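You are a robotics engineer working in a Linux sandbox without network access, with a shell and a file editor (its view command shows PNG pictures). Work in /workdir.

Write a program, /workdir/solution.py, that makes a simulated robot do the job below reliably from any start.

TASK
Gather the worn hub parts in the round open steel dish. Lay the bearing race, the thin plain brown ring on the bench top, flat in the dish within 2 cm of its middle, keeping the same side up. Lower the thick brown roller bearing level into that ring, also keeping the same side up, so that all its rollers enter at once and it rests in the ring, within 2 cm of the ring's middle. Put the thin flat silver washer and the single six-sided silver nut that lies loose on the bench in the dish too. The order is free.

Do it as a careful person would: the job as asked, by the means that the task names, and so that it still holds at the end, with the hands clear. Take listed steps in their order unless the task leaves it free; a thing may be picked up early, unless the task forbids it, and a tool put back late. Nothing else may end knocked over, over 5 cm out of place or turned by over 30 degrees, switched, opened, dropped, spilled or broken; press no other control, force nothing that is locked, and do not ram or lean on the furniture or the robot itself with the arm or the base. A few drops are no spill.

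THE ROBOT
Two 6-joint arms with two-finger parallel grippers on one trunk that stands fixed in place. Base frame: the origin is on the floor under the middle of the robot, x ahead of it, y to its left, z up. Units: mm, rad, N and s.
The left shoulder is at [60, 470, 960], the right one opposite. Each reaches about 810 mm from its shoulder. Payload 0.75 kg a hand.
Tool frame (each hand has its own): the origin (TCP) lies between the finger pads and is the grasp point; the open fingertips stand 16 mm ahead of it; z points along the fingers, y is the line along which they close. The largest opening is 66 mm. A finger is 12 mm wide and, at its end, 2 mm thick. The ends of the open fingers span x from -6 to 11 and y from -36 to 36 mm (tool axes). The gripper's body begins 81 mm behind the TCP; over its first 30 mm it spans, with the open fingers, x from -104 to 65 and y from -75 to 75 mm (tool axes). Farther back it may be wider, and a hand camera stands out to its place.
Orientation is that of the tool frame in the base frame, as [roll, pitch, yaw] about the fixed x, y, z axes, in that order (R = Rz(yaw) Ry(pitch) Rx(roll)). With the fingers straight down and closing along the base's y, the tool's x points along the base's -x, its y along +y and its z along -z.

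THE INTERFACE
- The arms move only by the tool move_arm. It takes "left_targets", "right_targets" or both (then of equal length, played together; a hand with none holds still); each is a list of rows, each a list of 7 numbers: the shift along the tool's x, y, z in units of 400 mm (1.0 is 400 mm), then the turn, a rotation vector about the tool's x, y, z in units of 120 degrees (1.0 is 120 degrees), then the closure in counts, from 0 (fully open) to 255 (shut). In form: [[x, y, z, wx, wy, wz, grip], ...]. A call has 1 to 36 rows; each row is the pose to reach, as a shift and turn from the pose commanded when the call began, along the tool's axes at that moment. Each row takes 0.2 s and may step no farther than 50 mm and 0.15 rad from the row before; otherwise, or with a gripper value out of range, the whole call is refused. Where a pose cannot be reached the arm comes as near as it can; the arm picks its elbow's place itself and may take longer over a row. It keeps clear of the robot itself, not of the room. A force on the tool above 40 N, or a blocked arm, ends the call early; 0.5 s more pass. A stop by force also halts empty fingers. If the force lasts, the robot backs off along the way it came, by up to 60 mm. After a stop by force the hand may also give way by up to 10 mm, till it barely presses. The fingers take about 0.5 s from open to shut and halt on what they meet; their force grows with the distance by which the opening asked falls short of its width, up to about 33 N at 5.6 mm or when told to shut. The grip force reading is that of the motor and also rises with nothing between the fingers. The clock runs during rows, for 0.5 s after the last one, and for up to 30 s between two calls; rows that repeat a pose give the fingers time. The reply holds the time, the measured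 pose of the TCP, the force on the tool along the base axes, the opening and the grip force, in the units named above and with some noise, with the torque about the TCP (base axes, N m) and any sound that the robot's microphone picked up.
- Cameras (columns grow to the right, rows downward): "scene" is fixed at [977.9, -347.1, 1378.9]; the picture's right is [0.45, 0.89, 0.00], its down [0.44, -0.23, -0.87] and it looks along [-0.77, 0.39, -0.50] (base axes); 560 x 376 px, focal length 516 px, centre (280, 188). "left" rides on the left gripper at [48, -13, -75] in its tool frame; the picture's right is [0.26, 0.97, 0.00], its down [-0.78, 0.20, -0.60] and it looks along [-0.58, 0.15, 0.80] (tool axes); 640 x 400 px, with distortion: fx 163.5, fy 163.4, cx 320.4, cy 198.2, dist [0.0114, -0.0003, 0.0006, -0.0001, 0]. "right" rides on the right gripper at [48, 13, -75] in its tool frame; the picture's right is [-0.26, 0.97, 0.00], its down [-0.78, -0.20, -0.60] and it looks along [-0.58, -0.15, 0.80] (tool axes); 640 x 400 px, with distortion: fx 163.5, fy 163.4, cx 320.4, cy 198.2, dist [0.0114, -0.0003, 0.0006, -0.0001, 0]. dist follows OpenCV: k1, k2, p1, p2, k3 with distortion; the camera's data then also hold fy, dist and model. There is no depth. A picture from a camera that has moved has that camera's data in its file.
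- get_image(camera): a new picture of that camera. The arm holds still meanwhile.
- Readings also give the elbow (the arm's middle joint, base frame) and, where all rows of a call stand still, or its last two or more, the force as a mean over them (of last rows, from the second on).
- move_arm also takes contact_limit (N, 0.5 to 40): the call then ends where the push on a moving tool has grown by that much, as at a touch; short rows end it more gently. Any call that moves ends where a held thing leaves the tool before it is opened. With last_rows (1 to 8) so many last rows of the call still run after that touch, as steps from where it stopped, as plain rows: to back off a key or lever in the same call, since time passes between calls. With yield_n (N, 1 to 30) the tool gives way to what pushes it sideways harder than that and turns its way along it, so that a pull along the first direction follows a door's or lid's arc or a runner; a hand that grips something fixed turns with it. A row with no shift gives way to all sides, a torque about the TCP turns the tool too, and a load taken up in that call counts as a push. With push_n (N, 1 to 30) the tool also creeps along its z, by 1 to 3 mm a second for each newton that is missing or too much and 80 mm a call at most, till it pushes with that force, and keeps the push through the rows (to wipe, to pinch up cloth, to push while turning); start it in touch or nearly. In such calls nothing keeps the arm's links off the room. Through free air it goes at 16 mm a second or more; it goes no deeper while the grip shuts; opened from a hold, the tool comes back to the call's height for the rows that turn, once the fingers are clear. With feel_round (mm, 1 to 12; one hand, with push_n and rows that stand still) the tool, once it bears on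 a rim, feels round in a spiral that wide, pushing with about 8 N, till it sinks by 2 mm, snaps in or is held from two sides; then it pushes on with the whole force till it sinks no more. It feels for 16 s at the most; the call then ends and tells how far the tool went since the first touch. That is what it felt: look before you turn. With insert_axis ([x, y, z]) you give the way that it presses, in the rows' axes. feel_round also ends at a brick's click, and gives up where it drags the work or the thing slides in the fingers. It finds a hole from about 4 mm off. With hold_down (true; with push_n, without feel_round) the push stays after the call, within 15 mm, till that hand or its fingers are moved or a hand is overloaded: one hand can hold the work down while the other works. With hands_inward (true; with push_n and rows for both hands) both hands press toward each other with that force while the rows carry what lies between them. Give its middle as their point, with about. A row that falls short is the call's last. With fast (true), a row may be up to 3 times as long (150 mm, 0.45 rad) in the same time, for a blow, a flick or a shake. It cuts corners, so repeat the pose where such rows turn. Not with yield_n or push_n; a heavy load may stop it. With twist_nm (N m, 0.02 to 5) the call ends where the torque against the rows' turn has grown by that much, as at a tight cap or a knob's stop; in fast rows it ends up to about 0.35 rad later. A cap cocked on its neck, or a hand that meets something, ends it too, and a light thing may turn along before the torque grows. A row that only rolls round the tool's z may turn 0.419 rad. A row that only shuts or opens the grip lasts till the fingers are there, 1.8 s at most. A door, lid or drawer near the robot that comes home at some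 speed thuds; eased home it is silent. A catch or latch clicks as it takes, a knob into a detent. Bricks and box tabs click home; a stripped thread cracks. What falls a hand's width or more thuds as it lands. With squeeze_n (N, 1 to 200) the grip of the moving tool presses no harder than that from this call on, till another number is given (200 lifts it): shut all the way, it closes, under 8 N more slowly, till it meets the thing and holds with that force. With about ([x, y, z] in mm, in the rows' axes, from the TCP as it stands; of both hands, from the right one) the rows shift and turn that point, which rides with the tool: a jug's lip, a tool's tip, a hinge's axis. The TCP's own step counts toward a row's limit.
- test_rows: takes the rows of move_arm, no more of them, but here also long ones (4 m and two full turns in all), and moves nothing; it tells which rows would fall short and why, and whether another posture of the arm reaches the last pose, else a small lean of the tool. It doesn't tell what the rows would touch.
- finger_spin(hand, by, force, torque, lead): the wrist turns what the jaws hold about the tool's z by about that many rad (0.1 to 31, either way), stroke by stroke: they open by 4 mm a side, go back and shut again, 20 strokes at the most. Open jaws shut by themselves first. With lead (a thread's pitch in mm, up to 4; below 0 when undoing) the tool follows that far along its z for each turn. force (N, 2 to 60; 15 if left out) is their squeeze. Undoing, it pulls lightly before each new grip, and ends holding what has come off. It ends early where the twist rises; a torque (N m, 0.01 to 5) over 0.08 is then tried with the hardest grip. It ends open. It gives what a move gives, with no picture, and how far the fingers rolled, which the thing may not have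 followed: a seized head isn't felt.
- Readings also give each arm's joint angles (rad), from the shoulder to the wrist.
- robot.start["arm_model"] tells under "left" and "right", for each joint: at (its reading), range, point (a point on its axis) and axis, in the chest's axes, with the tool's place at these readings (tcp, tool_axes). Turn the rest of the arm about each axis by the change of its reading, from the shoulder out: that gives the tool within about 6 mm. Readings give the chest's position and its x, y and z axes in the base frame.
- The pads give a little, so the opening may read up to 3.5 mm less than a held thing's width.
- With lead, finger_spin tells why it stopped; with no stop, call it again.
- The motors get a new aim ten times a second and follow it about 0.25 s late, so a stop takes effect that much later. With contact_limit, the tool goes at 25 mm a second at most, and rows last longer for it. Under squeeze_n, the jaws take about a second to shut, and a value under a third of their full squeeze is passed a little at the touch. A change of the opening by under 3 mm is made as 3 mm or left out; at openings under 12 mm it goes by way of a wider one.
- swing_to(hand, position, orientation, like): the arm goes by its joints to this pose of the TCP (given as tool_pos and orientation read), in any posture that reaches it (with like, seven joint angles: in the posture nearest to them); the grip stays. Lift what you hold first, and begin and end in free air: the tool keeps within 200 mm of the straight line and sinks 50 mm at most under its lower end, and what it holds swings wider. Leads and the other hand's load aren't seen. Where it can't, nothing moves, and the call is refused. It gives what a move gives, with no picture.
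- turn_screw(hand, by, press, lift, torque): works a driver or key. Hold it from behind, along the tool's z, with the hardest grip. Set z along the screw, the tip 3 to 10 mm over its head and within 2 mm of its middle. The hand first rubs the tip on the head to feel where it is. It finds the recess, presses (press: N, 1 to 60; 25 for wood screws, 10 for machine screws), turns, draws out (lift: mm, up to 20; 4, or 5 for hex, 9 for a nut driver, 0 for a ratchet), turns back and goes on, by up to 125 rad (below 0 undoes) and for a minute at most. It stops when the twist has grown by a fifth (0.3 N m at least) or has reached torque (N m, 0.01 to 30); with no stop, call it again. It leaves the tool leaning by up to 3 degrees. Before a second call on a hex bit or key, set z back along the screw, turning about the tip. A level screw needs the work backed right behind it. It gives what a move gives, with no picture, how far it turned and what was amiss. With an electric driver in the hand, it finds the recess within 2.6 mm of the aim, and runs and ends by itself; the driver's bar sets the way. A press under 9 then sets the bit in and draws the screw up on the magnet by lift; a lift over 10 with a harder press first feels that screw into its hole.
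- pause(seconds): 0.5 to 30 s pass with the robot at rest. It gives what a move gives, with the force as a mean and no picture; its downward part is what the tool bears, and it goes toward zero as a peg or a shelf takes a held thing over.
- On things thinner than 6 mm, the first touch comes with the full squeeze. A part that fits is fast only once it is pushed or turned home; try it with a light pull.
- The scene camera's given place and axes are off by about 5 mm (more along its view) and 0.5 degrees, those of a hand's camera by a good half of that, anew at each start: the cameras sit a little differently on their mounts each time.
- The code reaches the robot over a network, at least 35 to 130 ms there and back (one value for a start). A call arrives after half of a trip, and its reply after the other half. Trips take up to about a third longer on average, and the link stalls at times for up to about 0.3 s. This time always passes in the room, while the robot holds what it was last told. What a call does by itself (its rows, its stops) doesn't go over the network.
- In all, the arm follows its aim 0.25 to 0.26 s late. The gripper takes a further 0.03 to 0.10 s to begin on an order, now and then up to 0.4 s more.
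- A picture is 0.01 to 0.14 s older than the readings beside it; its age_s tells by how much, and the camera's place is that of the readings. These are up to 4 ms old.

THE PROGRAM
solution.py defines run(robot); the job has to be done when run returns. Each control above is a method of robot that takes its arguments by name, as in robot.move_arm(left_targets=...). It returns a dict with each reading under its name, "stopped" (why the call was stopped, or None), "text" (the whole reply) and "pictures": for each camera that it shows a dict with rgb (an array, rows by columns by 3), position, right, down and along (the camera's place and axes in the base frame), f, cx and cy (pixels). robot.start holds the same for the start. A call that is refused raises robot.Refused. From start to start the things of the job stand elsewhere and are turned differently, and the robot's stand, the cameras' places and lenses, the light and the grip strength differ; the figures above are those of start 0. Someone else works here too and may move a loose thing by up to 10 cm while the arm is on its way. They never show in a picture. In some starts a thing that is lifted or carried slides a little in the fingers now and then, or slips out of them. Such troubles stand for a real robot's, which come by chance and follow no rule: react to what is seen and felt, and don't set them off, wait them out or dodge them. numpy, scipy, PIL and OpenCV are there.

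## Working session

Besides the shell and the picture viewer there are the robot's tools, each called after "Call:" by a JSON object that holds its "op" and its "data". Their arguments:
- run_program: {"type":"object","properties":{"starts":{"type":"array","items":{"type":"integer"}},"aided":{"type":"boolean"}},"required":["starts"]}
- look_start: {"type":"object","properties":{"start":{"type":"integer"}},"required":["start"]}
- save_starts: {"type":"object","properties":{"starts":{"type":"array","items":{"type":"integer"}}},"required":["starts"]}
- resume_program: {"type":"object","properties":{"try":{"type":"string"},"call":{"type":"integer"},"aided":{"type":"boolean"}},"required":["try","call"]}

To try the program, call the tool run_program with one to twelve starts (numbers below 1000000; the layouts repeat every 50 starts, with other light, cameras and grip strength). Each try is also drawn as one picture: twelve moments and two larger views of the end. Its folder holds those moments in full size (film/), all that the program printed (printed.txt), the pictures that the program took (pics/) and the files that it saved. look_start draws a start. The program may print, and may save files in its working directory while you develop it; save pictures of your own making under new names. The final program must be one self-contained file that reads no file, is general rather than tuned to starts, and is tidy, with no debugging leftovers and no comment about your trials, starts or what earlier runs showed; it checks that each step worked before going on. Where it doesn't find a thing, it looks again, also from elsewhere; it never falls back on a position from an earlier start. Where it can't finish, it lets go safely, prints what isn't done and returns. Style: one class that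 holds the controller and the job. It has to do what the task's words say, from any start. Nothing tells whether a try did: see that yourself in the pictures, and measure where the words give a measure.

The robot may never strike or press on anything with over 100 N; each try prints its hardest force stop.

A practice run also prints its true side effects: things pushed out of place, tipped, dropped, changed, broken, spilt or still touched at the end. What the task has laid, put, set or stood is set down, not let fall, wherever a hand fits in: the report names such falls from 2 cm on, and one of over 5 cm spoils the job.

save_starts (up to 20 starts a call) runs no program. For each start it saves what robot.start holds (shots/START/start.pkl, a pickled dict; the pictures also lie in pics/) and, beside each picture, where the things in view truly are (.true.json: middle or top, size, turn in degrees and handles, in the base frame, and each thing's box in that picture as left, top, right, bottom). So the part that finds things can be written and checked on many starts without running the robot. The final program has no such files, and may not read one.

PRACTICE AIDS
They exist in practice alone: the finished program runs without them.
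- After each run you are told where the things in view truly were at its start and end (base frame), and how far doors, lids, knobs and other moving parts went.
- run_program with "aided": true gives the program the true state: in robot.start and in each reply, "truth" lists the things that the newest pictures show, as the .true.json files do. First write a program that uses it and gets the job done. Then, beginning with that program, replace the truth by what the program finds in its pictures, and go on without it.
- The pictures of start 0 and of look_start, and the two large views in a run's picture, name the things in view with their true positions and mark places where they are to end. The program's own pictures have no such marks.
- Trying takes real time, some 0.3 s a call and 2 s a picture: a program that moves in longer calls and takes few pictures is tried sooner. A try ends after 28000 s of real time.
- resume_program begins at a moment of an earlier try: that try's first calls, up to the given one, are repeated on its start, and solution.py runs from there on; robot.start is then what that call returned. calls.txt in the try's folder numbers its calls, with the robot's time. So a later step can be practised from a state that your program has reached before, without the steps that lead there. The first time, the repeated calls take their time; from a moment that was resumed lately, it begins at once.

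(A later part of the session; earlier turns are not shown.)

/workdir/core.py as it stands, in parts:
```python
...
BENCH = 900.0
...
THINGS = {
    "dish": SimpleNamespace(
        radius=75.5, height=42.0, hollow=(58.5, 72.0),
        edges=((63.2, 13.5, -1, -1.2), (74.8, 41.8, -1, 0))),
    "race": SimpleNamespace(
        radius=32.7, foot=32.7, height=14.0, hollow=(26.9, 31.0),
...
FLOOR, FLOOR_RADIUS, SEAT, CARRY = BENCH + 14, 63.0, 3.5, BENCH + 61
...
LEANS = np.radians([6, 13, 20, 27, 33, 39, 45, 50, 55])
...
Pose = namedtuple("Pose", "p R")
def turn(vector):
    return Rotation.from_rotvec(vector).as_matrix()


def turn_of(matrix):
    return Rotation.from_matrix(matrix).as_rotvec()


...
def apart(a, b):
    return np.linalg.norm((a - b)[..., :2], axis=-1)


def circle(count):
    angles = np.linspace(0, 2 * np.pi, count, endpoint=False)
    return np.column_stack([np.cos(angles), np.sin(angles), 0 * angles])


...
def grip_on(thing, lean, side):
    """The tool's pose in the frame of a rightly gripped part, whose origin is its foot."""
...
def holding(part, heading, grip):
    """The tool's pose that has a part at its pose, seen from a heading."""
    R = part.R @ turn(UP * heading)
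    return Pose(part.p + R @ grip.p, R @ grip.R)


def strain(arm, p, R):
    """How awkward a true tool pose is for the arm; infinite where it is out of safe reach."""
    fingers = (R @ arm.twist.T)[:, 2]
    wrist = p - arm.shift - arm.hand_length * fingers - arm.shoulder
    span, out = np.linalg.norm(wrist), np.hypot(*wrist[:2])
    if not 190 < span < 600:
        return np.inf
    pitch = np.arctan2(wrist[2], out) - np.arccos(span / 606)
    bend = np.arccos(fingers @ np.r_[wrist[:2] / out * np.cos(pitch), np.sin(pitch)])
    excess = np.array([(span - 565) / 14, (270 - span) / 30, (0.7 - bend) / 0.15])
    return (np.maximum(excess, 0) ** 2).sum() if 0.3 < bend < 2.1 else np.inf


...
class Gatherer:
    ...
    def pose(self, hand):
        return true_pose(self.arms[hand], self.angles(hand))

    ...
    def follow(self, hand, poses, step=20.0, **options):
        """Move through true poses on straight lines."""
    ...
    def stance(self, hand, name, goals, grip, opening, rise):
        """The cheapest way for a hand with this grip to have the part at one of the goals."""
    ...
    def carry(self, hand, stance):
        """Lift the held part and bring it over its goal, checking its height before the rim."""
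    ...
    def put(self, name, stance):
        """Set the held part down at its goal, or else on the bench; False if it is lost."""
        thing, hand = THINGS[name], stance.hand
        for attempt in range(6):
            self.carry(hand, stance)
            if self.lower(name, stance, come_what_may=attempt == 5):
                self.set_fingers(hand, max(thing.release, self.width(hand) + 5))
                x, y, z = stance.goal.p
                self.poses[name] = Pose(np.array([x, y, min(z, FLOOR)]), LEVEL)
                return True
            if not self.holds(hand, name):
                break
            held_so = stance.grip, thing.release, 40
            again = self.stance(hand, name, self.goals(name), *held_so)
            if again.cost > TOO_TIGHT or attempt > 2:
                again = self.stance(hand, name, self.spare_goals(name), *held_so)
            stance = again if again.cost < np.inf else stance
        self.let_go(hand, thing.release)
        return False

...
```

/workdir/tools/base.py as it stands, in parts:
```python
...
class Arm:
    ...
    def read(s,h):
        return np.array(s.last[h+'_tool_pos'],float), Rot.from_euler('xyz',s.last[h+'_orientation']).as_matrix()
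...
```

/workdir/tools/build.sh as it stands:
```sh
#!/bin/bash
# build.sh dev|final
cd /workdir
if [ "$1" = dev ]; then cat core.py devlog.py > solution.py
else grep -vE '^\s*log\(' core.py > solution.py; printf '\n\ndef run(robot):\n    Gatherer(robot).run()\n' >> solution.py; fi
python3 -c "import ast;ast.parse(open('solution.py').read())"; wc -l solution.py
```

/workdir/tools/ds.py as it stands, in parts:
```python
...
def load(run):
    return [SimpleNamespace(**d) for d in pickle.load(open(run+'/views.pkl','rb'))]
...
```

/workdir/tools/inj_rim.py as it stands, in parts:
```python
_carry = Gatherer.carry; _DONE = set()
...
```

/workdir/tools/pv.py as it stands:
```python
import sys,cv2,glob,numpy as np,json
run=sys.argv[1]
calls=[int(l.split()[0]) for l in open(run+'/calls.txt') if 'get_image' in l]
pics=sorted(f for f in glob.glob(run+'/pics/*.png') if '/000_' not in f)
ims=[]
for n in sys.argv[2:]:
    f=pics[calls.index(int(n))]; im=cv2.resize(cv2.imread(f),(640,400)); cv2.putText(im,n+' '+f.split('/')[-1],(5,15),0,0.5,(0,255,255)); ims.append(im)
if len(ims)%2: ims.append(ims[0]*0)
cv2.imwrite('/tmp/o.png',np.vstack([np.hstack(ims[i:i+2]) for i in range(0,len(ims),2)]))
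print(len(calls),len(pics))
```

View /tmp/a.png

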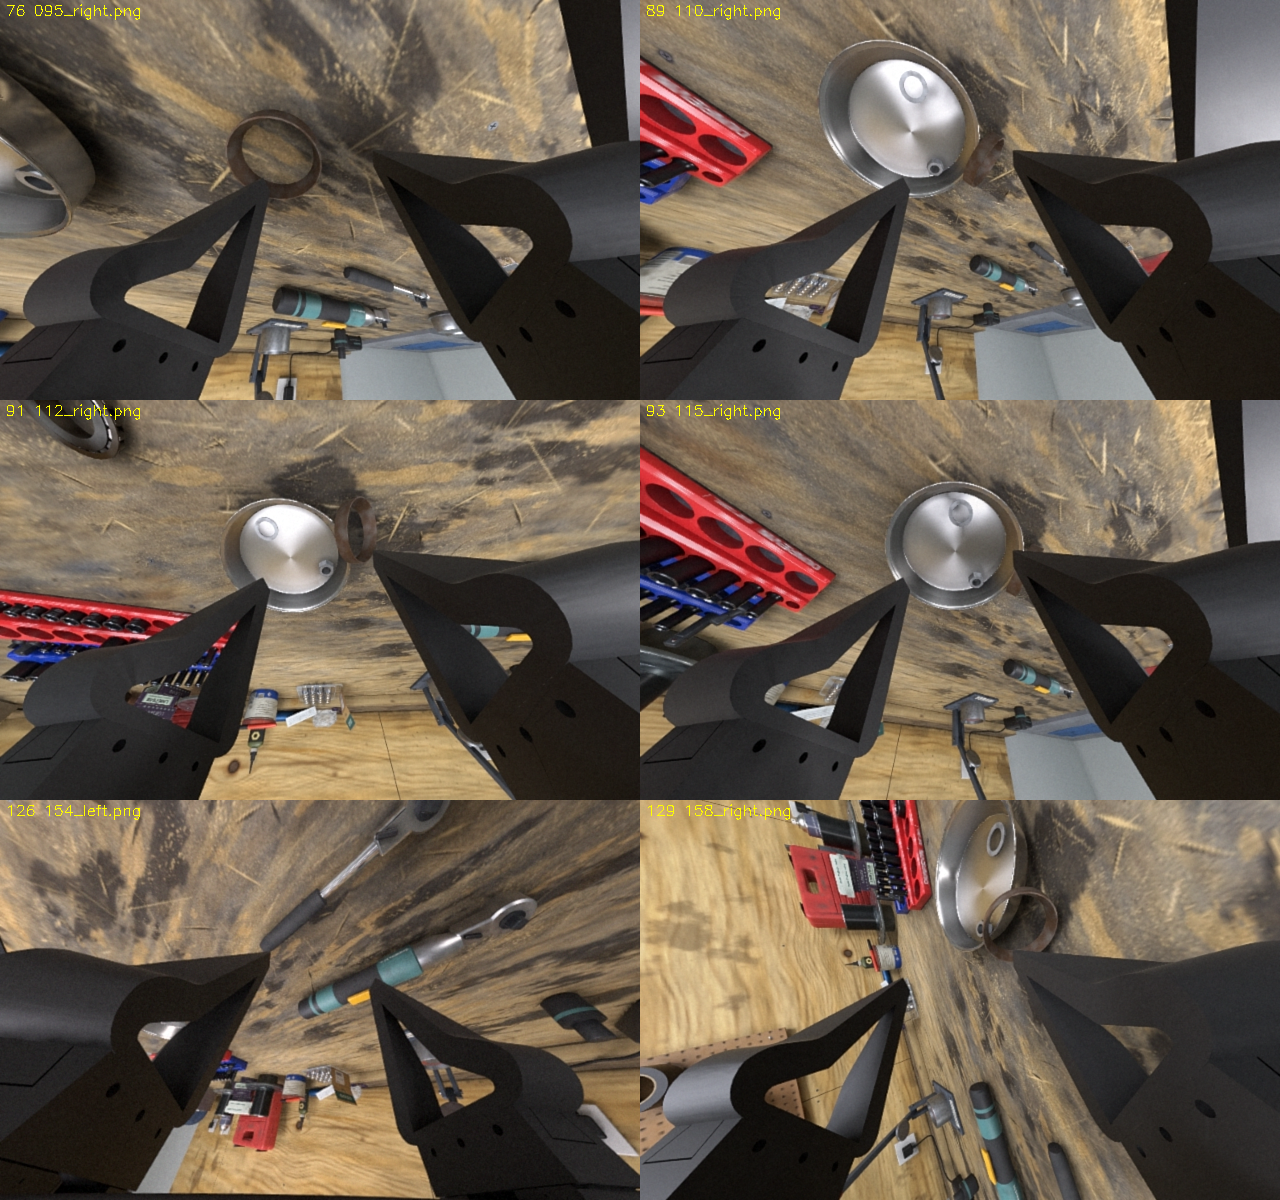

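View /tmp/o.png

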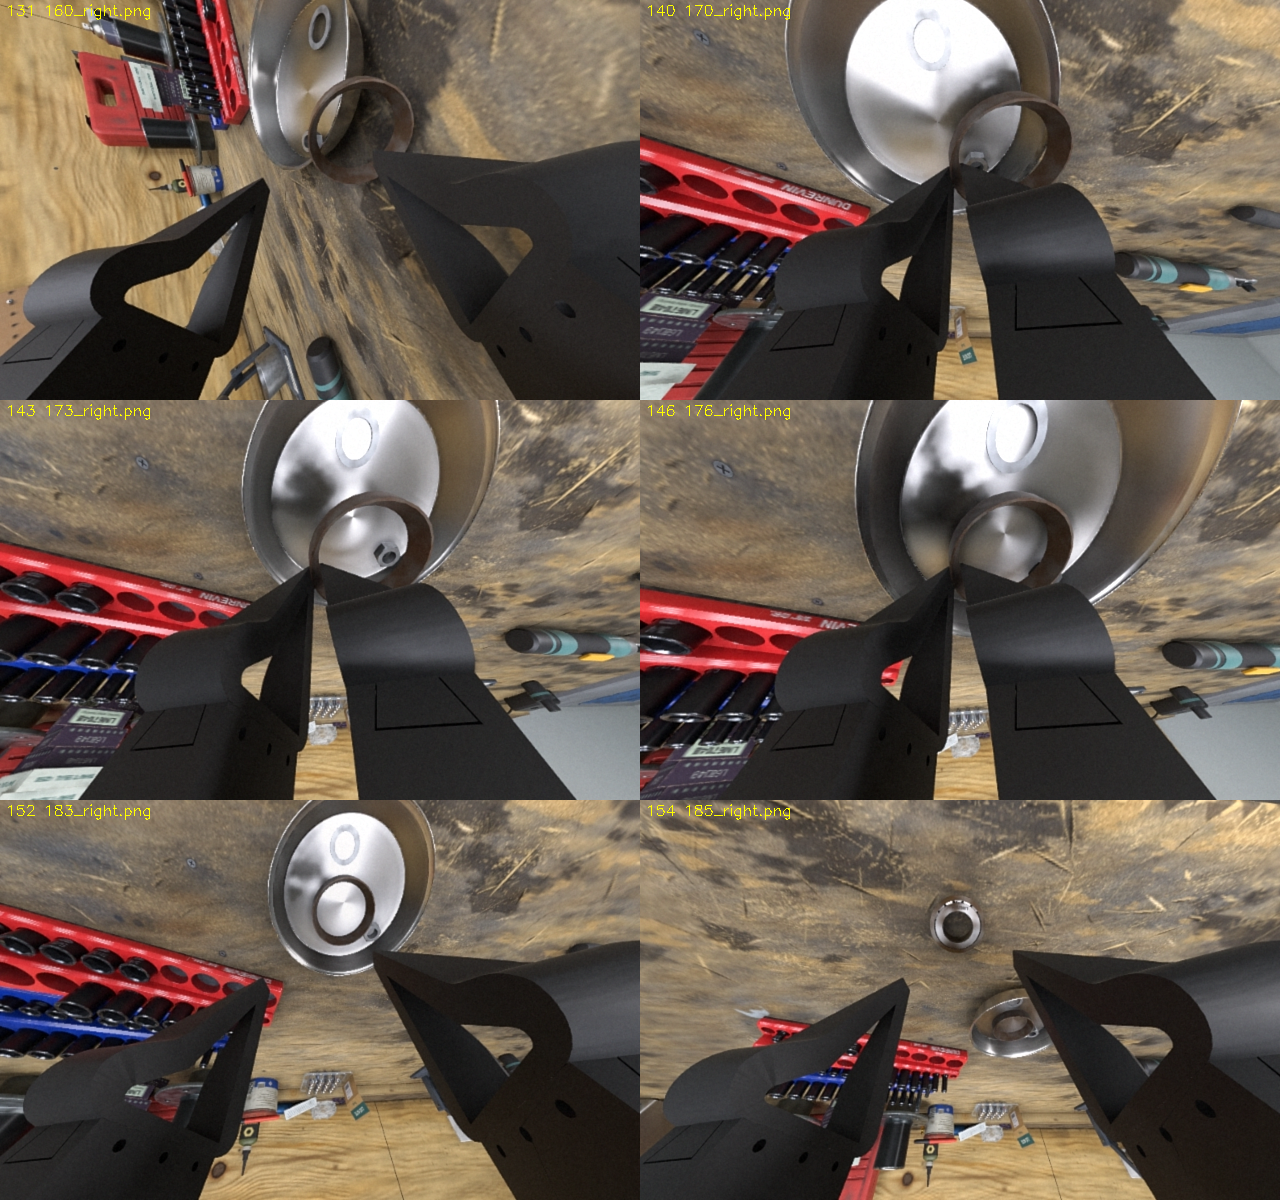

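```bash
cd /workdir && cat > solution.py <<'E'
def run(robot):
    s = robot.start
    print({k: s[k] for k in ("time_s", "right_tool_pos", "right_orientation", "right_gripper_width", "right_wrist_force")})
    for cam in ("scene", "right"):
        r = robot.get_image(camera=cam)
        for t in r.get("truth", []):
            if "dish" in str(t) or "race" in str(t):
                print(cam, t)
E
```

```text
(no output)
```

Call:
{"op": "resume_program", "data": {"try": "050_start35", "call": 138, "aided": true}}

```text
start 35: the program ran to its end; ended at 317 s after 2 calls; force stops 0; side effects: old race tipped; old race is still touched; old race doesn't lie flat; picture: runs/051_start35/film.png
truly, at the start (base frame, mm): worn bearing race middle [376.0, -4.0, 907.0], turned -122.0 degrees; dish top [474.0, -225.0, 914.0], turned 0.0 degrees; used outer wheel bearing middle [347.0, -373.0, 908.0], turned -92.0 degrees; flat washer middle [304.0, -28.0, 901.0], turned -99.0 degrees; parts dish middle [474.0, -225.0, 921.0], turned 0.0 degrees; large hex nut middle [320.0, -200.0, 905.0], turned -90.0 degrees; red shop rag middle [380.0, 529.0, 903.0], its own corners [[261.0, 644.0, 901.0], [266.0, 417.0, 901.0], [499.0, 418.0, 901.0], [500.0, 644.0, 901.0]], 97% lying open; grease brush middle [349.0, 363.0, 904.0], turned -89.0 degrees; hand ratchet drive square middle [500.0, 310.0, 921.0], turned to -0.0 degrees (shut 0.0, open 360.0); hub dust cap middle [560.0, 530.0, 920.0], turned -90.0 degrees; short socket middle [591.0, -496.0, 918.0], turned -103.0 degrees; short socket middle [583.0, -524.0, 918.0], turned -105.0 degrees; short socket middle [574.0, -550.0, 918.0], turned -109.0 degrees; short socket middle [568.0, -574.0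, 918.0], turned -35.0 degrees; deep socket middle [644.0, -464.0, 935.0], turned 65.0 degrees; deep socket middle [636.0, -488.0, 935.0], turned -83.0 degrees
truly, at the end (base frame, mm): worn bearing race middle [439.0, -145.0, 954.0], turned -125.0 degrees; dish top [474.0, -225.0, 914.0], turned 0.0 degrees; used outer wheel bearing middle [347.0, -373.0, 908.0], turned -92.0 degrees; flat washer middle [436.0, -247.0, 915.0], turned -134.0 degrees; parts dish middle [474.0, -225.0, 921.0], turned 0.0 degrees; large hex nut middle [487.0, -178.0, 919.0], turned -60.0 degrees; grease brush middle [349.0, 363.0, 904.0], turned -89.0 degrees; red shop rag middle [380.0, 529.0, 903.0], its own corners [[261.0, 644.0, 901.0], [266.0, 417.0, 901.0], [499.0, 418.0, 901.0], [500.0, 644.0, 901.0]], 97% lying open; hand ratchet drive square middle [500.0, 310.0, 921.0], turned to -0.0 degrees (shut 0.0, open 360.0); battery pack middle [630.0, 99.0, 921.0], turned 97.0 degrees; hand ratchet middle [500.0, 218.0, 910.0], turned -90.0 degrees; hub dust cap middle [560.0, 530.0, 920.0], turned -90.0 degrees; deep socket middle [668.0, -380.0, 935.0], turned 45.0 degrees; deep socket middle [664.0, -400.0, 935.0], turned 15.0 degrees; cordless ratchet drive square middle [630.0, 350.0, 931.0], turned to 0.0 degrees (shut 0.0, open 360.0); deep socket middle [658.0, -421.0, 935.0], turned 95.0 degrees
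truly, parts that move: hand ratchet drive square turns from 0 (shut) to 360 (open) degrees: -0 at the start, -0 to -0 on the way, -0 at the end; cordless ratchet drive square turns from 0 (shut) to 360 (open) degrees: 0 at the start, 0 to 0 on the way, 0 at the end; cordless ratchet trigger slides from 0 (shut) to 4 (open) mm: -0 at the start, -0 to -0 on the way, -0 at the end
{'time_s': 316.8, 'right_tool_pos': [452.4, -125.0, 991.4], 'right_orientation': [-2.206, -0.363, -2.224], 'right_gripper_width': 5.9, 'right_wrist_force': [-0.5, -1.3, -8.5]}
scene {'name': 'worn bearing race', 'centre': [439.0, -145.0, 954.0], 'size': [66.0, 64.0, 14.0], 'yaw': -125.0, 'tilt': 60, 'foot_top_z': [911.0, 998.0]}
scene {'name': 'dish', 'top': [474.0, -225.0, 914.0], 'size': [94.0, 94.0], 'yaw': 0.0}
scene {'name': 'parts dish', 'centre': [474.0, -225.0, 921.0], 'size': [150.0, 146.0, 42.0], 'yaw': 0.0, 'tilt': 0, 'foot_top_z': [900.0, 942.0]}
right {'name': 'worn bearing race', 'centre': [439.0, -145.0, 954.0], 'size': [66.0, 64.0, 14.0], 'yaw': -125.0, 'tilt': 60, 'foot_top_z': [911.0, 998.0]}
right {'name': 'dish', 'top': [474.0, -225.0, 914.0], 'size': [94.0, 94.0], 'yaw': 0.0}
right {'name': 'parts dish', 'centre': [474.0, -225.0, 921.0], 'size': [150.0, 146.0, 42.0], 'yaw': 0.0, 'tilt': 0, 'foot_top_z': [900.0, 942.0]}
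```

Call:
{"op": "resume_program", "data": {"try": "050_start35", "call": 139, "aided": true}}

```text
start 35: the program ran to its end; ended at 320 s after 2 calls; force stops 0; side effects: old race is still touched; picture: runs/052_start35/film.png
truly, at the start (base frame, mm): worn bearing race middle [376.0, -4.0, 907.0], turned -122.0 degrees; dish top [474.0, -225.0, 914.0], turned 0.0 degrees; used outer wheel bearing middle [347.0, -373.0, 908.0], turned -92.0 degrees; flat washer middle [304.0, -28.0, 901.0], turned -99.0 degrees; parts dish middle [474.0, -225.0, 921.0], turned 0.0 degrees; large hex nut middle [320.0, -200.0, 905.0], turned -90.0 degrees; red shop rag middle [380.0, 529.0, 903.0], its own corners [[261.0, 644.0, 901.0], [266.0, 417.0, 901.0], [499.0, 418.0, 901.0], [500.0, 644.0, 901.0]], 97% lying open; grease brush middle [349.0, 363.0, 904.0], turned -89.0 degrees; hand ratchet drive square middle [500.0, 310.0, 921.0], turned to -0.0 degrees (shut 0.0, open 360.0); hub dust cap middle [560.0, 530.0, 920.0], turned -90.0 degrees; short socket middle [591.0, -496.0, 918.0], turned -103.0 degrees; short socket middle [583.0, -524.0, 918.0], turned -105.0 degrees; short socket middle [574.0, -550.0, 918.0], turned -109.0 degrees; short socket middle [568.0, -574.0, 918.0], turned -35.0 degrees; deep socket middle [644.0, -464.0, 935.0], turned 65.0 degrees; deep socket middle [636.0, -488.0, 935.0], turned -83.0 degrees
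truly, at the end (base frame, mm): worn bearing race middle [484.0, -228.0, 961.0], turned -136.0 degrees; dish top [489.0, -271.0, 914.0], turned -14.0 degrees; used outer wheel bearing middle [347.0, -373.0, 908.0], turned -92.0 degrees; flat washer middle [446.0, -283.0, 915.0], turned -148.0 degrees; parts dish middle [489.0, -271.0, 921.0], turned -14.0 degrees; large hex nut middle [513.0, -232.0, 919.0], turned -78.0 degrees; grease brush middle [349.0, 363.0, 904.0], turned -89.0 degrees; deep socket middle [658.0, -421.0, 935.0], turned 95.0 degrees; red shop rag middle [380.0, 529.0, 903.0], its own corners [[261.0, 644.0, 901.0], [266.0, 417.0, 901.0], [499.0, 418.0, 901.0], [500.0, 644.0, 901.0]], 97% lying open; deep socket middle [652.0, -442.0, 935.0], turned 25.0 degrees; deep socket middle [644.0, -464.0, 935.0], turned 65.0 degrees; hand ratchet drive square middle [500.0, 310.0, 921.0], turned to -0.0 degrees (shut 0.0, open 360.0); short socket middle [591.0, -496.0, 918.0], turned -103.0 degrees; hand ratchet reverse lever middle [496.0, 281.0, 919.0], turned to -30.0 degrees (shut -30.0, open 30.0); deep socket middle [636.0, -488.0, 935.0], turned -83.0 degrees; deep socket middle [628.0, -515.0, 935.0], turned -113.0 degrees
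truly, parts that move: hand ratchet drive square turns from 0 (shut) to 360 (open) degrees: -0 at the start, -0 to -0 on the way, -0 at the end; hand ratchet reverse lever turns from -30 (shut) to 30 (open) degrees: -30 at the start, -30 to -30 on the way, -30 at the end; cordless ratchet drive square turns from 0 (shut) to 360 (open) degrees: 0 at the start, 0 to 0 on the way, 0 at the end
{'time_s': 320.1, 'right_tool_pos': [500.5, -248.9, 978.5], 'right_orientation': [-3.063, 0.122, -2.585], 'right_gripper_width': 5.9, 'right_wrist_force': [12.5, 7.1, -1.6]}
scene {'name': 'worn bearing race', 'centre': [484.0, -228.0, 961.0], 'size': [66.0, 64.0, 14.0], 'yaw': -136.0, 'tilt': 5, 'foot_top_z': [950.0, 972.0]}
scene {'name': 'dish', 'top': [489.0, -271.0, 914.0], 'size': [94.0, 94.0], 'yaw': -14.0}
scene {'name': 'parts dish', 'centre': [489.0, -271.0, 921.0], 'size': [150.0, 146.0, 42.0], 'yaw': -14.0, 'tilt': 0, 'foot_top_z': [900.0, 942.0]}
right {'name': 'worn bearing race', 'centre': [484.0, -228.0, 961.0], 'size': [66.0, 64.0, 14.0], 'yaw': -136.0, 'tilt': 5, 'foot_top_z': [950.0, 972.0]}
right {'name': 'dish', 'top': [489.0, -271.0, 914.0], 'size': [94.0, 94.0], 'yaw': -14.0}
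right {'name': 'parts dish', 'centre': [489.0, -271.0, 921.0], 'size': [150.0, 146.0, 42.0], 'yaw': -14.0, 'tilt': 0, 'foot_top_z': [900.0, 942.0]}
```

```bash
cd /workdir && cp tools/final_v10.py solution.py; python3 tools/pv.py runs/050_start37 33 41 43 47 97 144 && cp /tmp/o.png /tmp/a.png; python3 tools/pv.py runs/050_start38 95 98 100 77; sed -n 20,145p runs/050_start37/calls.txt | tr '\n' ';'
```

```text
40 40
29 29
20 50.0 s move_arm;21 51.3 s move_arm;22 54.3 s move_arm;23 54.5 s get_image;24 58.0 s move_arm;25 58.1 s get_image;26 60.6 s move_arm;27 62.2 s move_arm;28 63.6 s move_arm;29 66.7 s move_arm;30 67.9 s move_arm;31 69.8 s move_arm;32 72.6 s move_arm;33 72.7 s get_image;34 75.2 s move_arm;35 76.5 s move_arm;36 77.7 s move_arm;37 79.2 s move_arm;38 82.2 s move_arm;39 84.9 s move_arm;40 86.2 s move_arm;41 86.3 s get_image;42 89.8 s move_arm;43 89.9 s get_image;44 95.5 s move_arm;45 95.7 s get_image;46 98.8 s move_arm;47 98.9 s get_image;48 102.7 s move_arm;49 104.1 s move_arm;50 105.6 s move_arm;51 107.8 s move_arm;52 109.0 s move_arm;53 110.7 s move_arm;54 111.9 s move_arm;55 112.0 s get_image;56 114.6 s move_arm;57 114.8 s get_image;58 117.0 s move_arm;59 118.1 s move_arm;60 119.5 s move_arm;61 122.6 s move_arm;62 124.9 s move_arm;63 125.0 s get_image;64 129.5 s move_arm;65 129.6 s get_image;66 133.2 s move_arm;67 133.3 s get_image;68 137.0 s move_arm;69 138.7 s move_arm;70 140.1 s move_arm;71 141.3 s move_arm;72 143.2 s move_arm;73 145.8 s move_arm;74 145.9 s get_image;75 148.8 s move_arm;76 148.9 s get_image;77 151.1 s move_arm;78 152.2 s move_arm;79 153.4 s move_arm;80 156.4 s move_arm;81 157.9 s move_arm;82 158.0 s get_image;83 163.4 s move_arm;84 163.5 s get_image;85 166.5 s move_arm;86 166.7 s get_image;87 168.7 s move_arm;88 170.4 s move_arm;89 171.8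 s move_arm;90 173.1 s move_arm;91 175.3 s move_arm;92 176.6 s move_arm;93 177.8 s move_arm;94 180.4 s move_arm;95 182.1 s move_arm;96 184.2 s move_arm;97 184.4 s get_image;98 188.0 s move_arm;99 188.1 s get_image;100 191.7 s move_arm;101 191.8 s get_image;102 194.9 s move_arm;103 195.0 s get_image;104 197.4 s move_arm;105 198.9 s move_arm;106 200.3 s move_arm;107 201.6 s move_arm;108 204.1 s move_arm;109 206.9 s move_arm;110 207.0 s get_image;111 209.3 s move_arm;112 210.8 s move_arm;113 211.8 s move_arm;114 211.9 s get_image;115 214.1 s move_arm;116 215.1 s move_arm;117 216.6 s move_arm;118 219.6 s move_arm;119 221.1 s move_arm;120 221.2 s get_image;121 224.9 s move_arm;122 225.0 s get_image;123 228.6 s move_arm;124 228.7 s get_image;125 230.9 s move_arm;126 232.6 s move_arm;127 234.0 s move_arm;128 235.3 s move_arm;129 237.3 s move_arm;130 240.5 s move_arm;131 240.7 s get_image;132 243.4 s move_arm;133 243.5 s get_image;134 245.6 s move_arm;135 247.2 s move_arm;136 248.5 s move_arm;137 249.9 s move_arm;138 251.4 s move_arm;139 251.5 s get_image;140 254.8 s move_arm;141 256.0 s move_arm;142 256.2 s get_image;143 259.2 s move_arm;144 259.4 s get_image;145 264.2 s move_arm;
```

View /tmp/a.png

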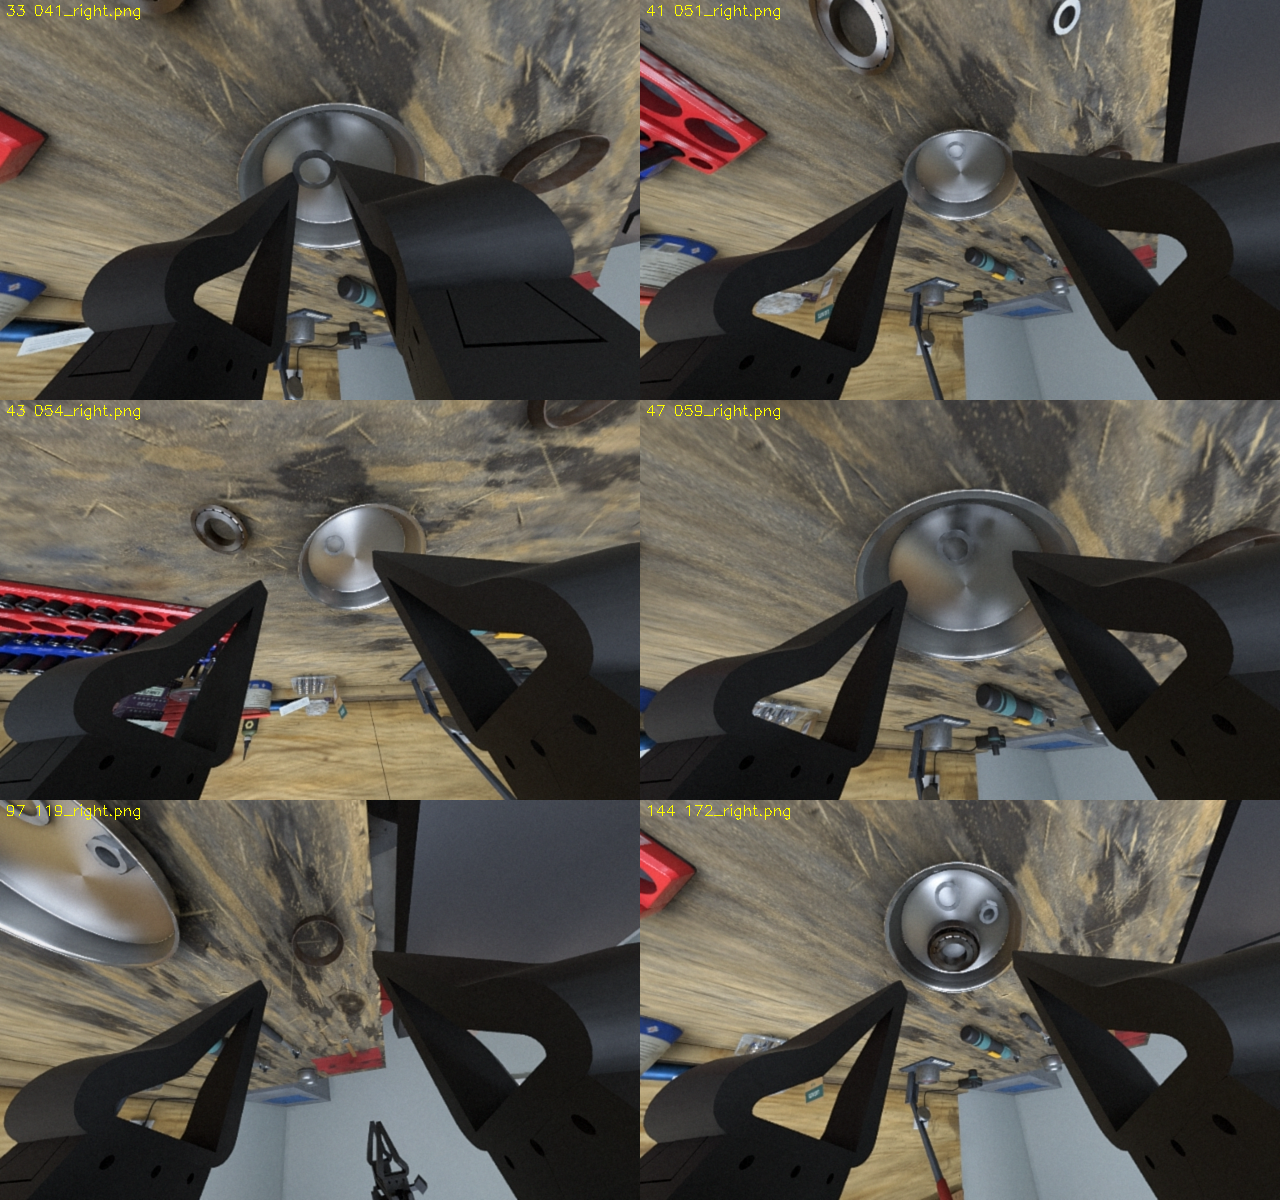

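View /tmp/o.png

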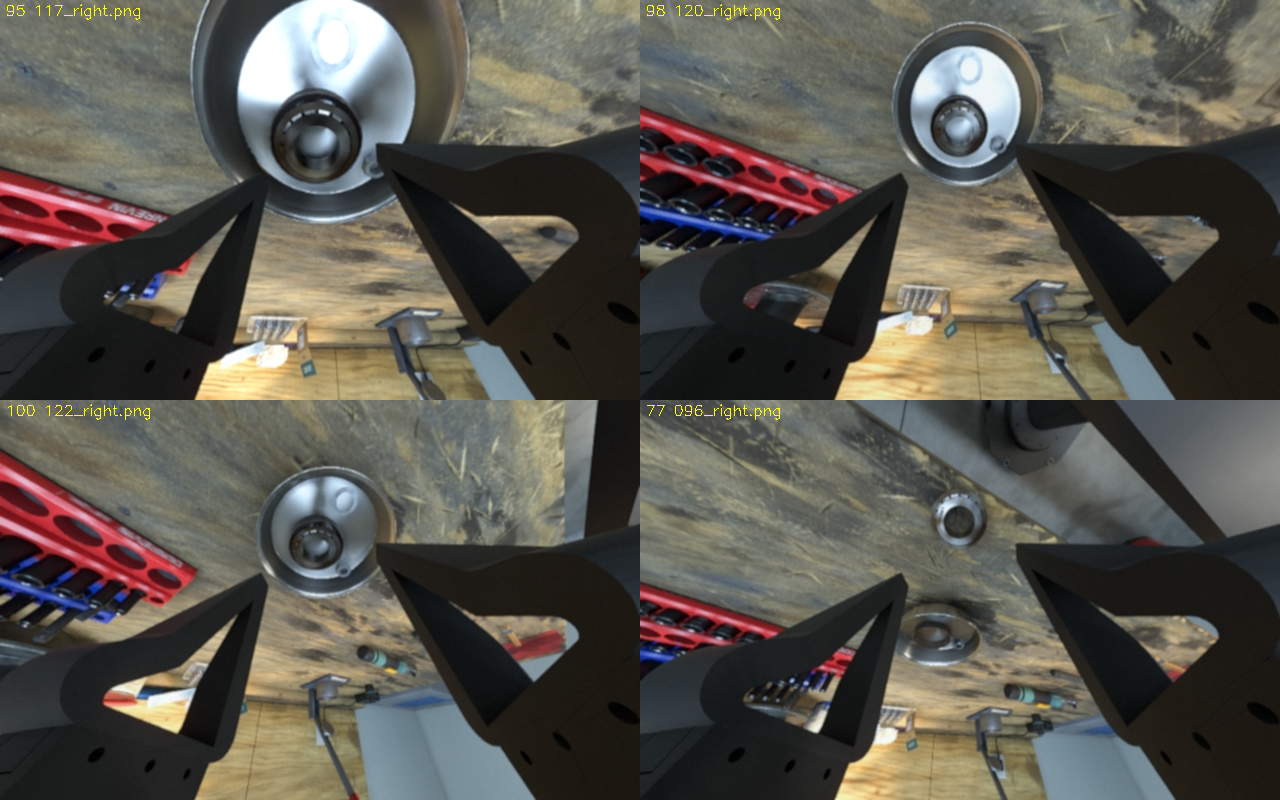

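```bash
cd /workdir && cat tools/ev.py; cat tools/inj_rim.py; grep -n "def carry" -A18 core.py; cat devlog.py | head -120
```

```text
import sys,glob,pickle,numpy as np,re
NAMES=dict(dish='parts dish',race='worn bearing race',bearing='used outer wheel bearing',washer='flat washer',nut='large hex nut')
for run in sorted(sum([glob.glob('/workdir/runs/%s*'%a) for a in sys.argv[1:]],[])):
    try: V=pickle.load(open(run+'/views.pkl','rb'))
    except Exception: print(run,'no views'); continue
    out=open(run+'/out.txt').read()
    t=V[-1]['truth']; s=''
    if t:
        d=np.array(t[NAMES['dish']]['centre']); r=np.array(t[NAMES['race']]['centre'])
        for n in list(NAMES)[1:]:
            c=np.array(t[NAMES[n]]['centre'])
            s+=' %s d%.0f r%.0f z%.0f t%s |'%(n,np.linalg.norm((c-d)[:2]),np.linalg.norm((c-r)[:2]),c[2],t[NAMES[n]]['tilt'])
    print(run.split('/')[-1],s,''.join(m[0] for m in re.findall(r'===== (\w+)',out)),'slips',out.count('left the tool'),'stops',out.count('STOP')-out.count('left the tool'),'hunts',sum('hunt' in v['tag'] for v in V)//2,out.splitlines()[-1][:30])

_carry = Gatherer.carry; _DONE = set()
def carry(self, hand, stance):
    name = CUR[0]
    if name in _DONE or name not in ('race', 'bearing'): return _carry(self, hand, stance)
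    _DONE.add(name)
    rng = np.random.default_rng(int(abs(self.robot.start['right_wrist_force'][0] * 1e3 + self.robot.start['left_tool_pos'][0] * 10)) + len(name))
    (p, R), (end, end_R) = self.pose(hand), stance.tool
    top = end[2] - stance.goal.p[2] + CARRY
    off = end - stance.goal.p; d = self.poses['dish'].p; way = (p - d) * [1, 1, 0]; way /= np.linalg.norm(way)
    r = rng.uniform(62, 100)
    at = lambda r: np.r_[(d + way * r + off)[:2], top]
    if not self.follow(hand, [(np.r_[p[:2], top], R), (at(r + 25), end_R)], step=15.0): return
    self.settle(hand, at(r + 25), end_R, across=5, upright=4, tries=2)
    self.arms[hand].closure = 0 if name == 'bearing' else 170
    self.follow(hand, [(at(r - 20), end_R)], step=15.0)
    self.set_fingers(hand, 0)
    log('RIM DROP', name, r)
Gatherer.carry = carry
1149:    def carry(self, hand, stance):
1150-        """Lift the held part and bring it over its goal, checking its height before the rim."""
1151-        (p, R), (end, end_R) = self.pose(hand), stance.tool
1152-        top = end[2] - stance.goal.p[2] + CARRY
1153-        low, over = np.r_[p[:2], max(p[2], top - CARRY + BENCH + 30)], np.r_[end[:2], top]
1154-        near_dish = apart(np.linspace(p, over, 40), self.poses["dish"].p) < 170
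1155-        share = np.argmax(np.r_[near_dish, True]) / 40
1156-        between = Pose(np.r_[(p + share * (over - p))[:2], top],
1157-                       R @ turn(share * turn_of(R.T @ end_R)))
1158-        if self.follow(hand, [(low, R), between] if share > 0.1 else [between], step=15.0):
1159-            self.settle(hand, *between, across=8, upright=4, tries=2)
1160-            if self.width(hand) > 0.5:
1161-                self.follow(hand, [(over, end_R)], step=15.0)
1162-
1163-    def lower(self, name, stance, come_what_may):
1164-        """From over its goal, look, aim and lower the held part; True once it stands there."""
1165-        hand, to_dish = stance.hand, stance.goal.p[2] > BENCH + 5
1166-        for close in (False, True):
1167-            if not self.holds(hand, name):


import pickle, time
np.set_printoptions(precision=1, suppress=True, linewidth=200)
VIEWS = []; CUR = ['']
def slim(v):
    return {k: x for k, x in vars(v).items() if k not in ('grain', 'valid', 'detail', 'field')}
def truth(robot_reply, name):
    for t in robot_reply.get('truth', []):
        if t['name'] == name: return np.array(t['centre'])
class Spy:
    def __init__(s, robot): s.r = robot; s.start = robot.start; s.Refused = robot.Refused; s.truth = {t['name']: t for t in robot.start.get('truth', [])}; s.n = 0
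    def __getattr__(s, name):
        def call(**kw):
            r = getattr(s.r, name)(**kw); s.n += 1
            for t in r.get('truth', []): s.truth[t['name']] = t
            if r['stopped']: print('   STOP', s.n, name, r['stopped'])
            for k in r:
                if 'sound' in k or 'heard' in k: print('   SOUND', s.n, k, r[k])
            return r
        return call
_snap = Gatherer.snap
def snap(self, camera):
    v = _snap(self, camera); v.call = self.robot.n; v.mounts = {h: self.arms[h].mount for h in HANDS}; v.poses = {k: tuple(x) for k, x in self.poses.items()}; v.tag = ' '.join([f.name for f in __import__('traceback').extract_stack() if f.name in ('survey', 'pick', 'put', 'hunt', 'move', 'confirm')][-1:] + [CUR[0]]); v.truth = {k: dict(t) for k, t in self.robot.truth.items()}; VIEWS.append(v)
    if len(VIEWS) > 9: VIEWS[-3] = SimpleNamespace(**slim(VIEWS[-3]))
    return v
Gatherer.snap = snap
def _report(self, hand, what, p1, R1):
    p, R = self.pose(hand); arm = self.arms[hand]
    print('  %3d t%.0f' % (self.robot.n, self.reply['time_s']), hand[0], what, p1, 'err', p - p1, np.degrees(turn_of(R @ R1.T)), 'el %.2f' % self.angles(hand)[2], 'F', np.round(self.reply[hand + '_wrist_force']).astype(int), 'w', self.width(hand), self.reply[hand + '_grip_force'])
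_follow = Gatherer.follow
def follow(self, hand, poses, *a, **kw):
    r = _follow(self, hand, poses, *a, **kw); _report(self, hand, 'to', *poses[-1]); return r
Gatherer.follow = follow
_nudge = Gatherer.nudge
def nudge(self, hand, p, R, *a, **kw):
    r = _nudge(self, hand, p, R, *a, **kw); _report(self, hand, 'nu', p, R); return r
Gatherer.nudge = nudge
_look = Gatherer.look
def look(self, hand, *a, **kw):
    t = time.process_time(); v = _look(self, hand, *a, **kw); arm = self.arms[hand]
    print('  %3d look' % self.robot.n, hand[0], 'sup', v.support, 'shift', arm.shift, 'twist', np.degrees(turn_of(arm.twist)), 'cpu %.1f' % (time.process_time() - t)); return v
Gatherer.look = look
DRIVES = []
_drive = Gatherer.drive
def drive(self, hand, path, free=True, **kw):
    arm = self.arms[hand]; rec = dict(hand=hand, start=self.angles(hand), aim0=arm.aim.copy(), path=np.array(path), free=free, closure=arm.closure, part=CUR[0], width=self.width(hand), n=self.robot.n)
    r = _drive(self, hand, path, free, **kw)
    rec.update(done=r, now=self.angles(hand), aim1=arm.aim.copy(), played=PLAYED[0]); DRIVES.append(rec); ARMS.update(self.arms); return r
Gatherer.drive = drive
PLAYED = [None]; ARMS = {}
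_play = Gatherer.play
def play(self, hand, aims, **kw):
    r = _play(self, hand, aims, **kw); PLAYED[0] = self.arms[hand].aim.copy(); return r
Gatherer.play = play
def dump():
    pickle.dump((DRIVES, {h: {k: v for k, v in vars(a).items() if k != 'fixes'} for h, a in ARMS.items()}), open('drives.pkl', 'wb'))
    pickle.dump([slim(v) for v in VIEWS], open('views.pkl', 'wb'))

def log(*a):
    if a[0] == '=====': CUR[0] = a[1]
    print('      ', *[('%.2f' % x if isinstance(x, (float, np.floating)) else x) for x in a])
def run(robot):
    import builtins, traceback; out = open('out.txt', 'w'); _p = builtins.print; builtins.print = lambda *a, **k: _p(*a, file=out, flush=True)
    g = Gatherer(Spy(robot))
    try:
        g.run()
    except Exception:
        _p(traceback.format_exc()); print(traceback.format_exc())
    finally:
        dump(); builtins.print = _p; _p(open('out.txt').read().splitlines()[-1])

FULL = dict(dish='parts dish', race='worn bearing race', bearing='used outer wheel bearing', washer='flat washer', nut='large hex nut')
_hunt = Gatherer.hunt
def hunt(self, name, around=None):
    r = _hunt(self, name, around); t = self.robot.truth.get(FULL[name.split()[-1]], {})
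    if r: name = [n for n in either_way_up(name) if n in self.poses][0]
    print('   HUNT', name, self.poses[name].p if r else None, '%.0f' % slope_of(self.poses[name]) if r else '', 'TRUE', t.get('centre'), t.get('tilt'), t.get('foot_top_z')); return r
Gatherer.hunt = hunt
_inverse = inverse
def inverse(arm, p, R, angles, limits=(-9, 9)):
    q = _inverse(arm, p, R, angles, limits); n, A, _ = forward(arm, q); rot = np.degrees(np.linalg.norm(turn_of(R @ A.T)))
    if np.linalg.norm(n - p) > 6 or rot > 4: print('   IKMISS', p, n - p, '%.0f' % rot, np.round(q * 100).astype(int))
    return q
```

```bash
cd /workdir && cat > tools/dishmoves.py <<'E'
import sys,glob,pickle,numpy as np
for run in sorted(sum([glob.glob('/workdir/runs/%s*'%a) for a in sys.argv[1:]],[])):
    try: V=pickle.load(open(run+'/views.pkl','rb'))
    except Exception: continue
    last=None; s=[]
    for v in V:
        t=v['truth'].get('parts dish')
        if not t: continue
        c=np.array(t['centre'])
        if last is not None and np.linalg.norm(c-last[0])>2.5:
            s.append('%d[%s]->%d[%s]: %.0fmm %.0fdeg'%(last[1],last[2],v['call'],v['tag'],np.linalg.norm(c-last[0]),t['yaw']-last[3]))
        last=c,v['call'],v['tag'],t['yaw']
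    if s: print(run.split('/')[-1],' ; '.join(s))
E
ls runs | sed 's/_.*//' | uniq -c | tr '\n' ' '; python3 tools/dishmoves.py 03 04
```

```text
      1 003       2 004       1 005       1 006       1 007       6 008       3 009       6 010       6 011       6 012       4 013       2 014       6 015       8 016       4 017       8 018       8 019       1 020       7 021       1 022       3 023       5 024       6 025       1 026       1 027       1 028       4 029       1 030       6 031       1 032       3 033       1 034      10 035       1 036      10 037      10 038       1 039       3 040       6 041       1 042       1 043       1 044       1 045       3 046       2 047       6 048       1 049      10 050       1 051       1 052 031_start160 157[hunt washer]->160[pick washer]: 25mm 0deg ; 160[pick washer]->162[hunt washer]: 72mm 5deg
031_start163 406[pick bearing]->422[pick bearing]: 32mm 27deg ; 454[pick bearing]->460[pick bearing]: 9mm 11deg
031_start164 116[pick race]->122[put race]: 9mm -1deg
039_start224 99[pick bearing]->107[put bearing]: 3mm 3deg
045_start80 45[pick race]->47[pick race]: 96mm -5deg
```

```bash
cd /workdir && python3 - <<'E'
s=open('core.py').read()
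old=s[s.index('    def carry(self, hand, stance):'):s.index('        if self.follow(hand, [(low, R), between]')]
new='''    def carry(self, name, stance):
        """Lift the held part and bring it over its goal, checking its height before the rim."""
        hand = stance.hand
        (p, R), (end, end_R) = self.pose(hand), stance.tool
        top = end[2] - stance.goal.p[2] + CARRY
        clear = max(top, CARRY + droop(THINGS[name], stance.grip, R))
        low, over = np.r_[p[:2], max(p[2], clear - CARRY + BENCH + 30)], np.r_[end[:2], top]
        near_dish = apart(np.linspace(p, over, 40), self.poses["dish"].p) < 170
        share = np.argmax(np.r_[near_dish, True]) / 40
        between = Pose(np.r_[(p + share * (over - p))[:2], clear],
                       R @ turn(share * turn_of(R.T @ end_R)))
'''
s=s.replace(old,new).replace("self.carry(hand, stance)","self.carry(name, stance)")
s=s.replace('''def strain(arm, p, R):''','''def droop(thing, grip, R):
    """How far a gripped part's lowest edge hangs below the TCP at these tool axes."""
    return ((grip.p - circle(16) * thing.radius) @ grip.R @ R[2]).max()


def strain(arm, p, R):''')
open('core.py','w').write(s)
s=open('tools/inj_rim.py').read()
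s=s.replace("def carry(self, hand, stance):\n    name = CUR[0]","def carry(self, name, stance):\n    hand = stance.hand").replace("_carry(self, hand, stance)","_carry(self, name, stance)").replace("rng.uniform(62, 100)","rng.uniform(58, 74)")
open('tools/inj_rim.py','w').write(s)
E
diff core.py tools/core_v10.py; tools/build.sh dev; cat tools/inj_rim.py >> solution.py
python3 - <<'E'
import sys; sys.path.insert(0,'/workdir')
import core as c, numpy as np
for n in c.ORDER:
    th=c.THINGS[n]; g=c.grip_on(th,c.LEANS[2],th.sides[0])
    for tilt in ([0,0,0],[1.05,0,0],[-1.05,0,0],[0,1.05,0],[0,-1.05,0]):
        part=c.Pose(np.zeros(3),c.turn(tilt)); p,R=c.holding(part,0,g)
        true=p[2]-((c.circle(64)*th.radius)@part.R.T)[:,2].min()
        print(n,tilt,round(c.droop(th,g,R),1),round(true,1),round(g.p[2],1))
E
```

```text
475,479d474
< def droop(thing, grip, R):
<     """How far a gripped part's lowest edge hangs below the TCP at these tool axes."""
<     return ((grip.p - circle(16) * thing.radius) @ grip.R @ R[2]).max()
< 
< 
1154c1149
<     def carry(self, name, stance):
---
>     def carry(self, hand, stance):
1156d1150
<         hand = stance.hand
1159,1160c1153
<         clear = max(top, CARRY + droop(THINGS[name], stance.grip, R))
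<         low, over = np.r_[p[:2], max(p[2], clear - CARRY + BENCH + 30)], np.r_[end[:2], top]
---
>         low, over = np.r_[p[:2], max(p[2], top - CARRY + BENCH + 30)], np.r_[end[:2], top]
1163c1156
<         between = Pose(np.r_[(p + share * (over - p))[:2], clear],
---
>         between = Pose(np.r_[(p + share * (over - p))[:2], top],
1206c1199
<             self.carry(name, stance)
---
>             self.carry(hand, stance)
1424 solution.py
washer [0, 0, 0] 17.3 17.3 17.3
washer [1.05, 0, 0] 20.0 20.0 17.3
washer [-1.05, 0, 0] 20.0 20.0 17.3
washer [0, 1.05, 0] 17.8 17.8 17.3
washer [0, -1.05, 0] 22.1 22.1 17.3
nut [0, 0, 0] 19.8 19.8 19.8
nut [1.05, 0, 0] 19.4 19.4 19.8
nut [-1.05, 0, 0] 19.4 19.4 19.8
nut [0, 1.05, 0] 20.1 20.1 19.8
nut [0, -1.05, 0] 18.7 18.7 19.8
race [0, 0, 0] 21.3 21.3 21.3
race [1.05, 0, 0] 65.0 65.0 21.3
race [-1.05, 0, 0] 12.9 12.9 21.3
race [0, 1.05, 0] 39.3 39.3 21.3
race [0, -1.05, 0] 38.7 38.7 21.3
bearing [0, 0, 0] 28.8 28.8 28.8
bearing [1.05, 0, 0] 39.1 39.1 28.8
bearing [-1.05, 0, 0] 39.1 39.1 28.8
bearing [0, 1.05, 0] 39.9 39.9 28.8
bearing [0, -1.05, 0] 38.2 38.2 28.8
```

Call:
{"op": "run_program", "data": {"starts": [302], "aided": true}}

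```text
start 302: the program ran to its end; ended at 747 s after 272 calls; force stops 0; side effects: old bearing tipped; picture: runs/053_start302/film.png
truly, at the start (base frame, mm): worn bearing race middle [306.0, -47.0, 907.0], turned -133.0 degrees; dish top [470.0, -67.0, 914.0], turned -98.0 degrees; used outer wheel bearing middle [368.0, -375.0, 908.0], turned 6.0 degrees; flat washer middle [272.0, -154.0, 901.0], turned 35.0 degrees; parts dish middle [470.0, -67.0, 921.0], turned -98.0 degrees; large hex nut middle [320.0, -200.0, 905.0], turned -90.0 degrees; red shop rag middle [380.0, 529.0, 903.0], its own corners [[261.0, 644.0, 901.0], [266.0, 417.0, 901.0], [499.0, 418.0, 901.0], [500.0, 644.0, 901.0]], 97% lying open; grease brush middle [349.0, 363.0, 904.0], turned -89.0 degrees; hub dust cap middle [560.0, 530.0, 920.0], turned -90.0 degrees; hand ratchet drive square middle [500.0, 310.0, 921.0], turned to -0.0 degrees (shut 0.0, open 360.0); hand ratchet reverse lever middle [496.0, 281.0, 919.0], turned to -30.0 degrees (shut -30.0, open 30.0); hub dust cap middle [580.0, 620.0, 920.0], turned -90.0 degrees; cordless ratchet drive square middle [630.0, 350.0, 931.0], turned to 0.0 degrees (shut 0.0, open 360.0); hand ratchet middle [500.0, 218.0, 910.0], turned -90.0 degrees; short socket middle [591.0, -496.0, 918.0], turned -103.0 degrees; short socket middle [583.0, -524.0, 918.0], turned -105.0 degrees
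truly, at the end (base frame, mm): worn bearing race middle [471.0, -59.0, 921.0], turned -92.0 degrees; used outer wheel bearing middle [440.0, -157.0, 926.0], turned 2.0 degrees; parts dish middle [471.0, -68.0, 921.0], turned -96.0 degrees; grease brush middle [349.0, 363.0, 904.0], turned -89.0 degrees; red shop rag middle [380.0, 529.0, 903.0], its own corners [[261.0, 644.0, 901.0], [266.0, 417.0, 901.0], [499.0, 418.0, 901.0], [500.0, 644.0, 901.0]], 97% lying open; hand ratchet drive square middle [500.0, 310.0, 921.0], turned to -0.0 degrees (shut 0.0, open 360.0); hand ratchet reverse lever middle [496.0, 281.0, 919.0], turned to -30.0 degrees (shut -30.0, open 30.0); hand ratchet middle [500.0, 218.0, 910.0], turned -90.0 degrees; short socket middle [591.0, -496.0, 918.0], turned -103.0 degrees; short socket middle [583.0, -524.0, 918.0], turned -105.0 degrees; cordless ratchet drive square middle [630.0, 350.0, 931.0], turned to 0.0 degrees (shut 0.0, open 360.0); cordless ratchet reverse lever middle [626.0, 319.0, 929.0], turned to -30.0 degrees (shut -30.0, open 30.0); socket tray middle [604.0, -518.0, 919.0], turned -105.0 degrees; deep socket middle [636.0, -488.0, 935.0], turned -83.0 degrees; deep socket middle [628.0, -515.0, 935.0], turned -113.0 degrees; deep socket middle [644.0, -464.0, 935.0], turned 65.0 degrees
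truly, parts that move: hand ratchet drive square turns from 0 (shut) to 360 (open) degrees: -0 at the start, -0 to -0 on the way, -0 at the end; hand ratchet reverse lever turns from -30 (shut) to 30 (open) degrees: -30 at the start, -30 to -30 on the way, -30 at the end; cordless ratchet drive square turns from 0 (shut) to 360 (open) degrees: 0 at the start, 0 to 0 on the way, 0 at the end; cordless ratchet trigger slides from 0 (shut) to 4 (open) mm: -0 at the start, -0 to -0 on the way, -0 at the end; cordless ratchet reverse lever turns from -30 (shut) to 30 (open) degrees: -30 at the start, -30 to -30 on the way, -30 at the end
Not in place: bearing
```

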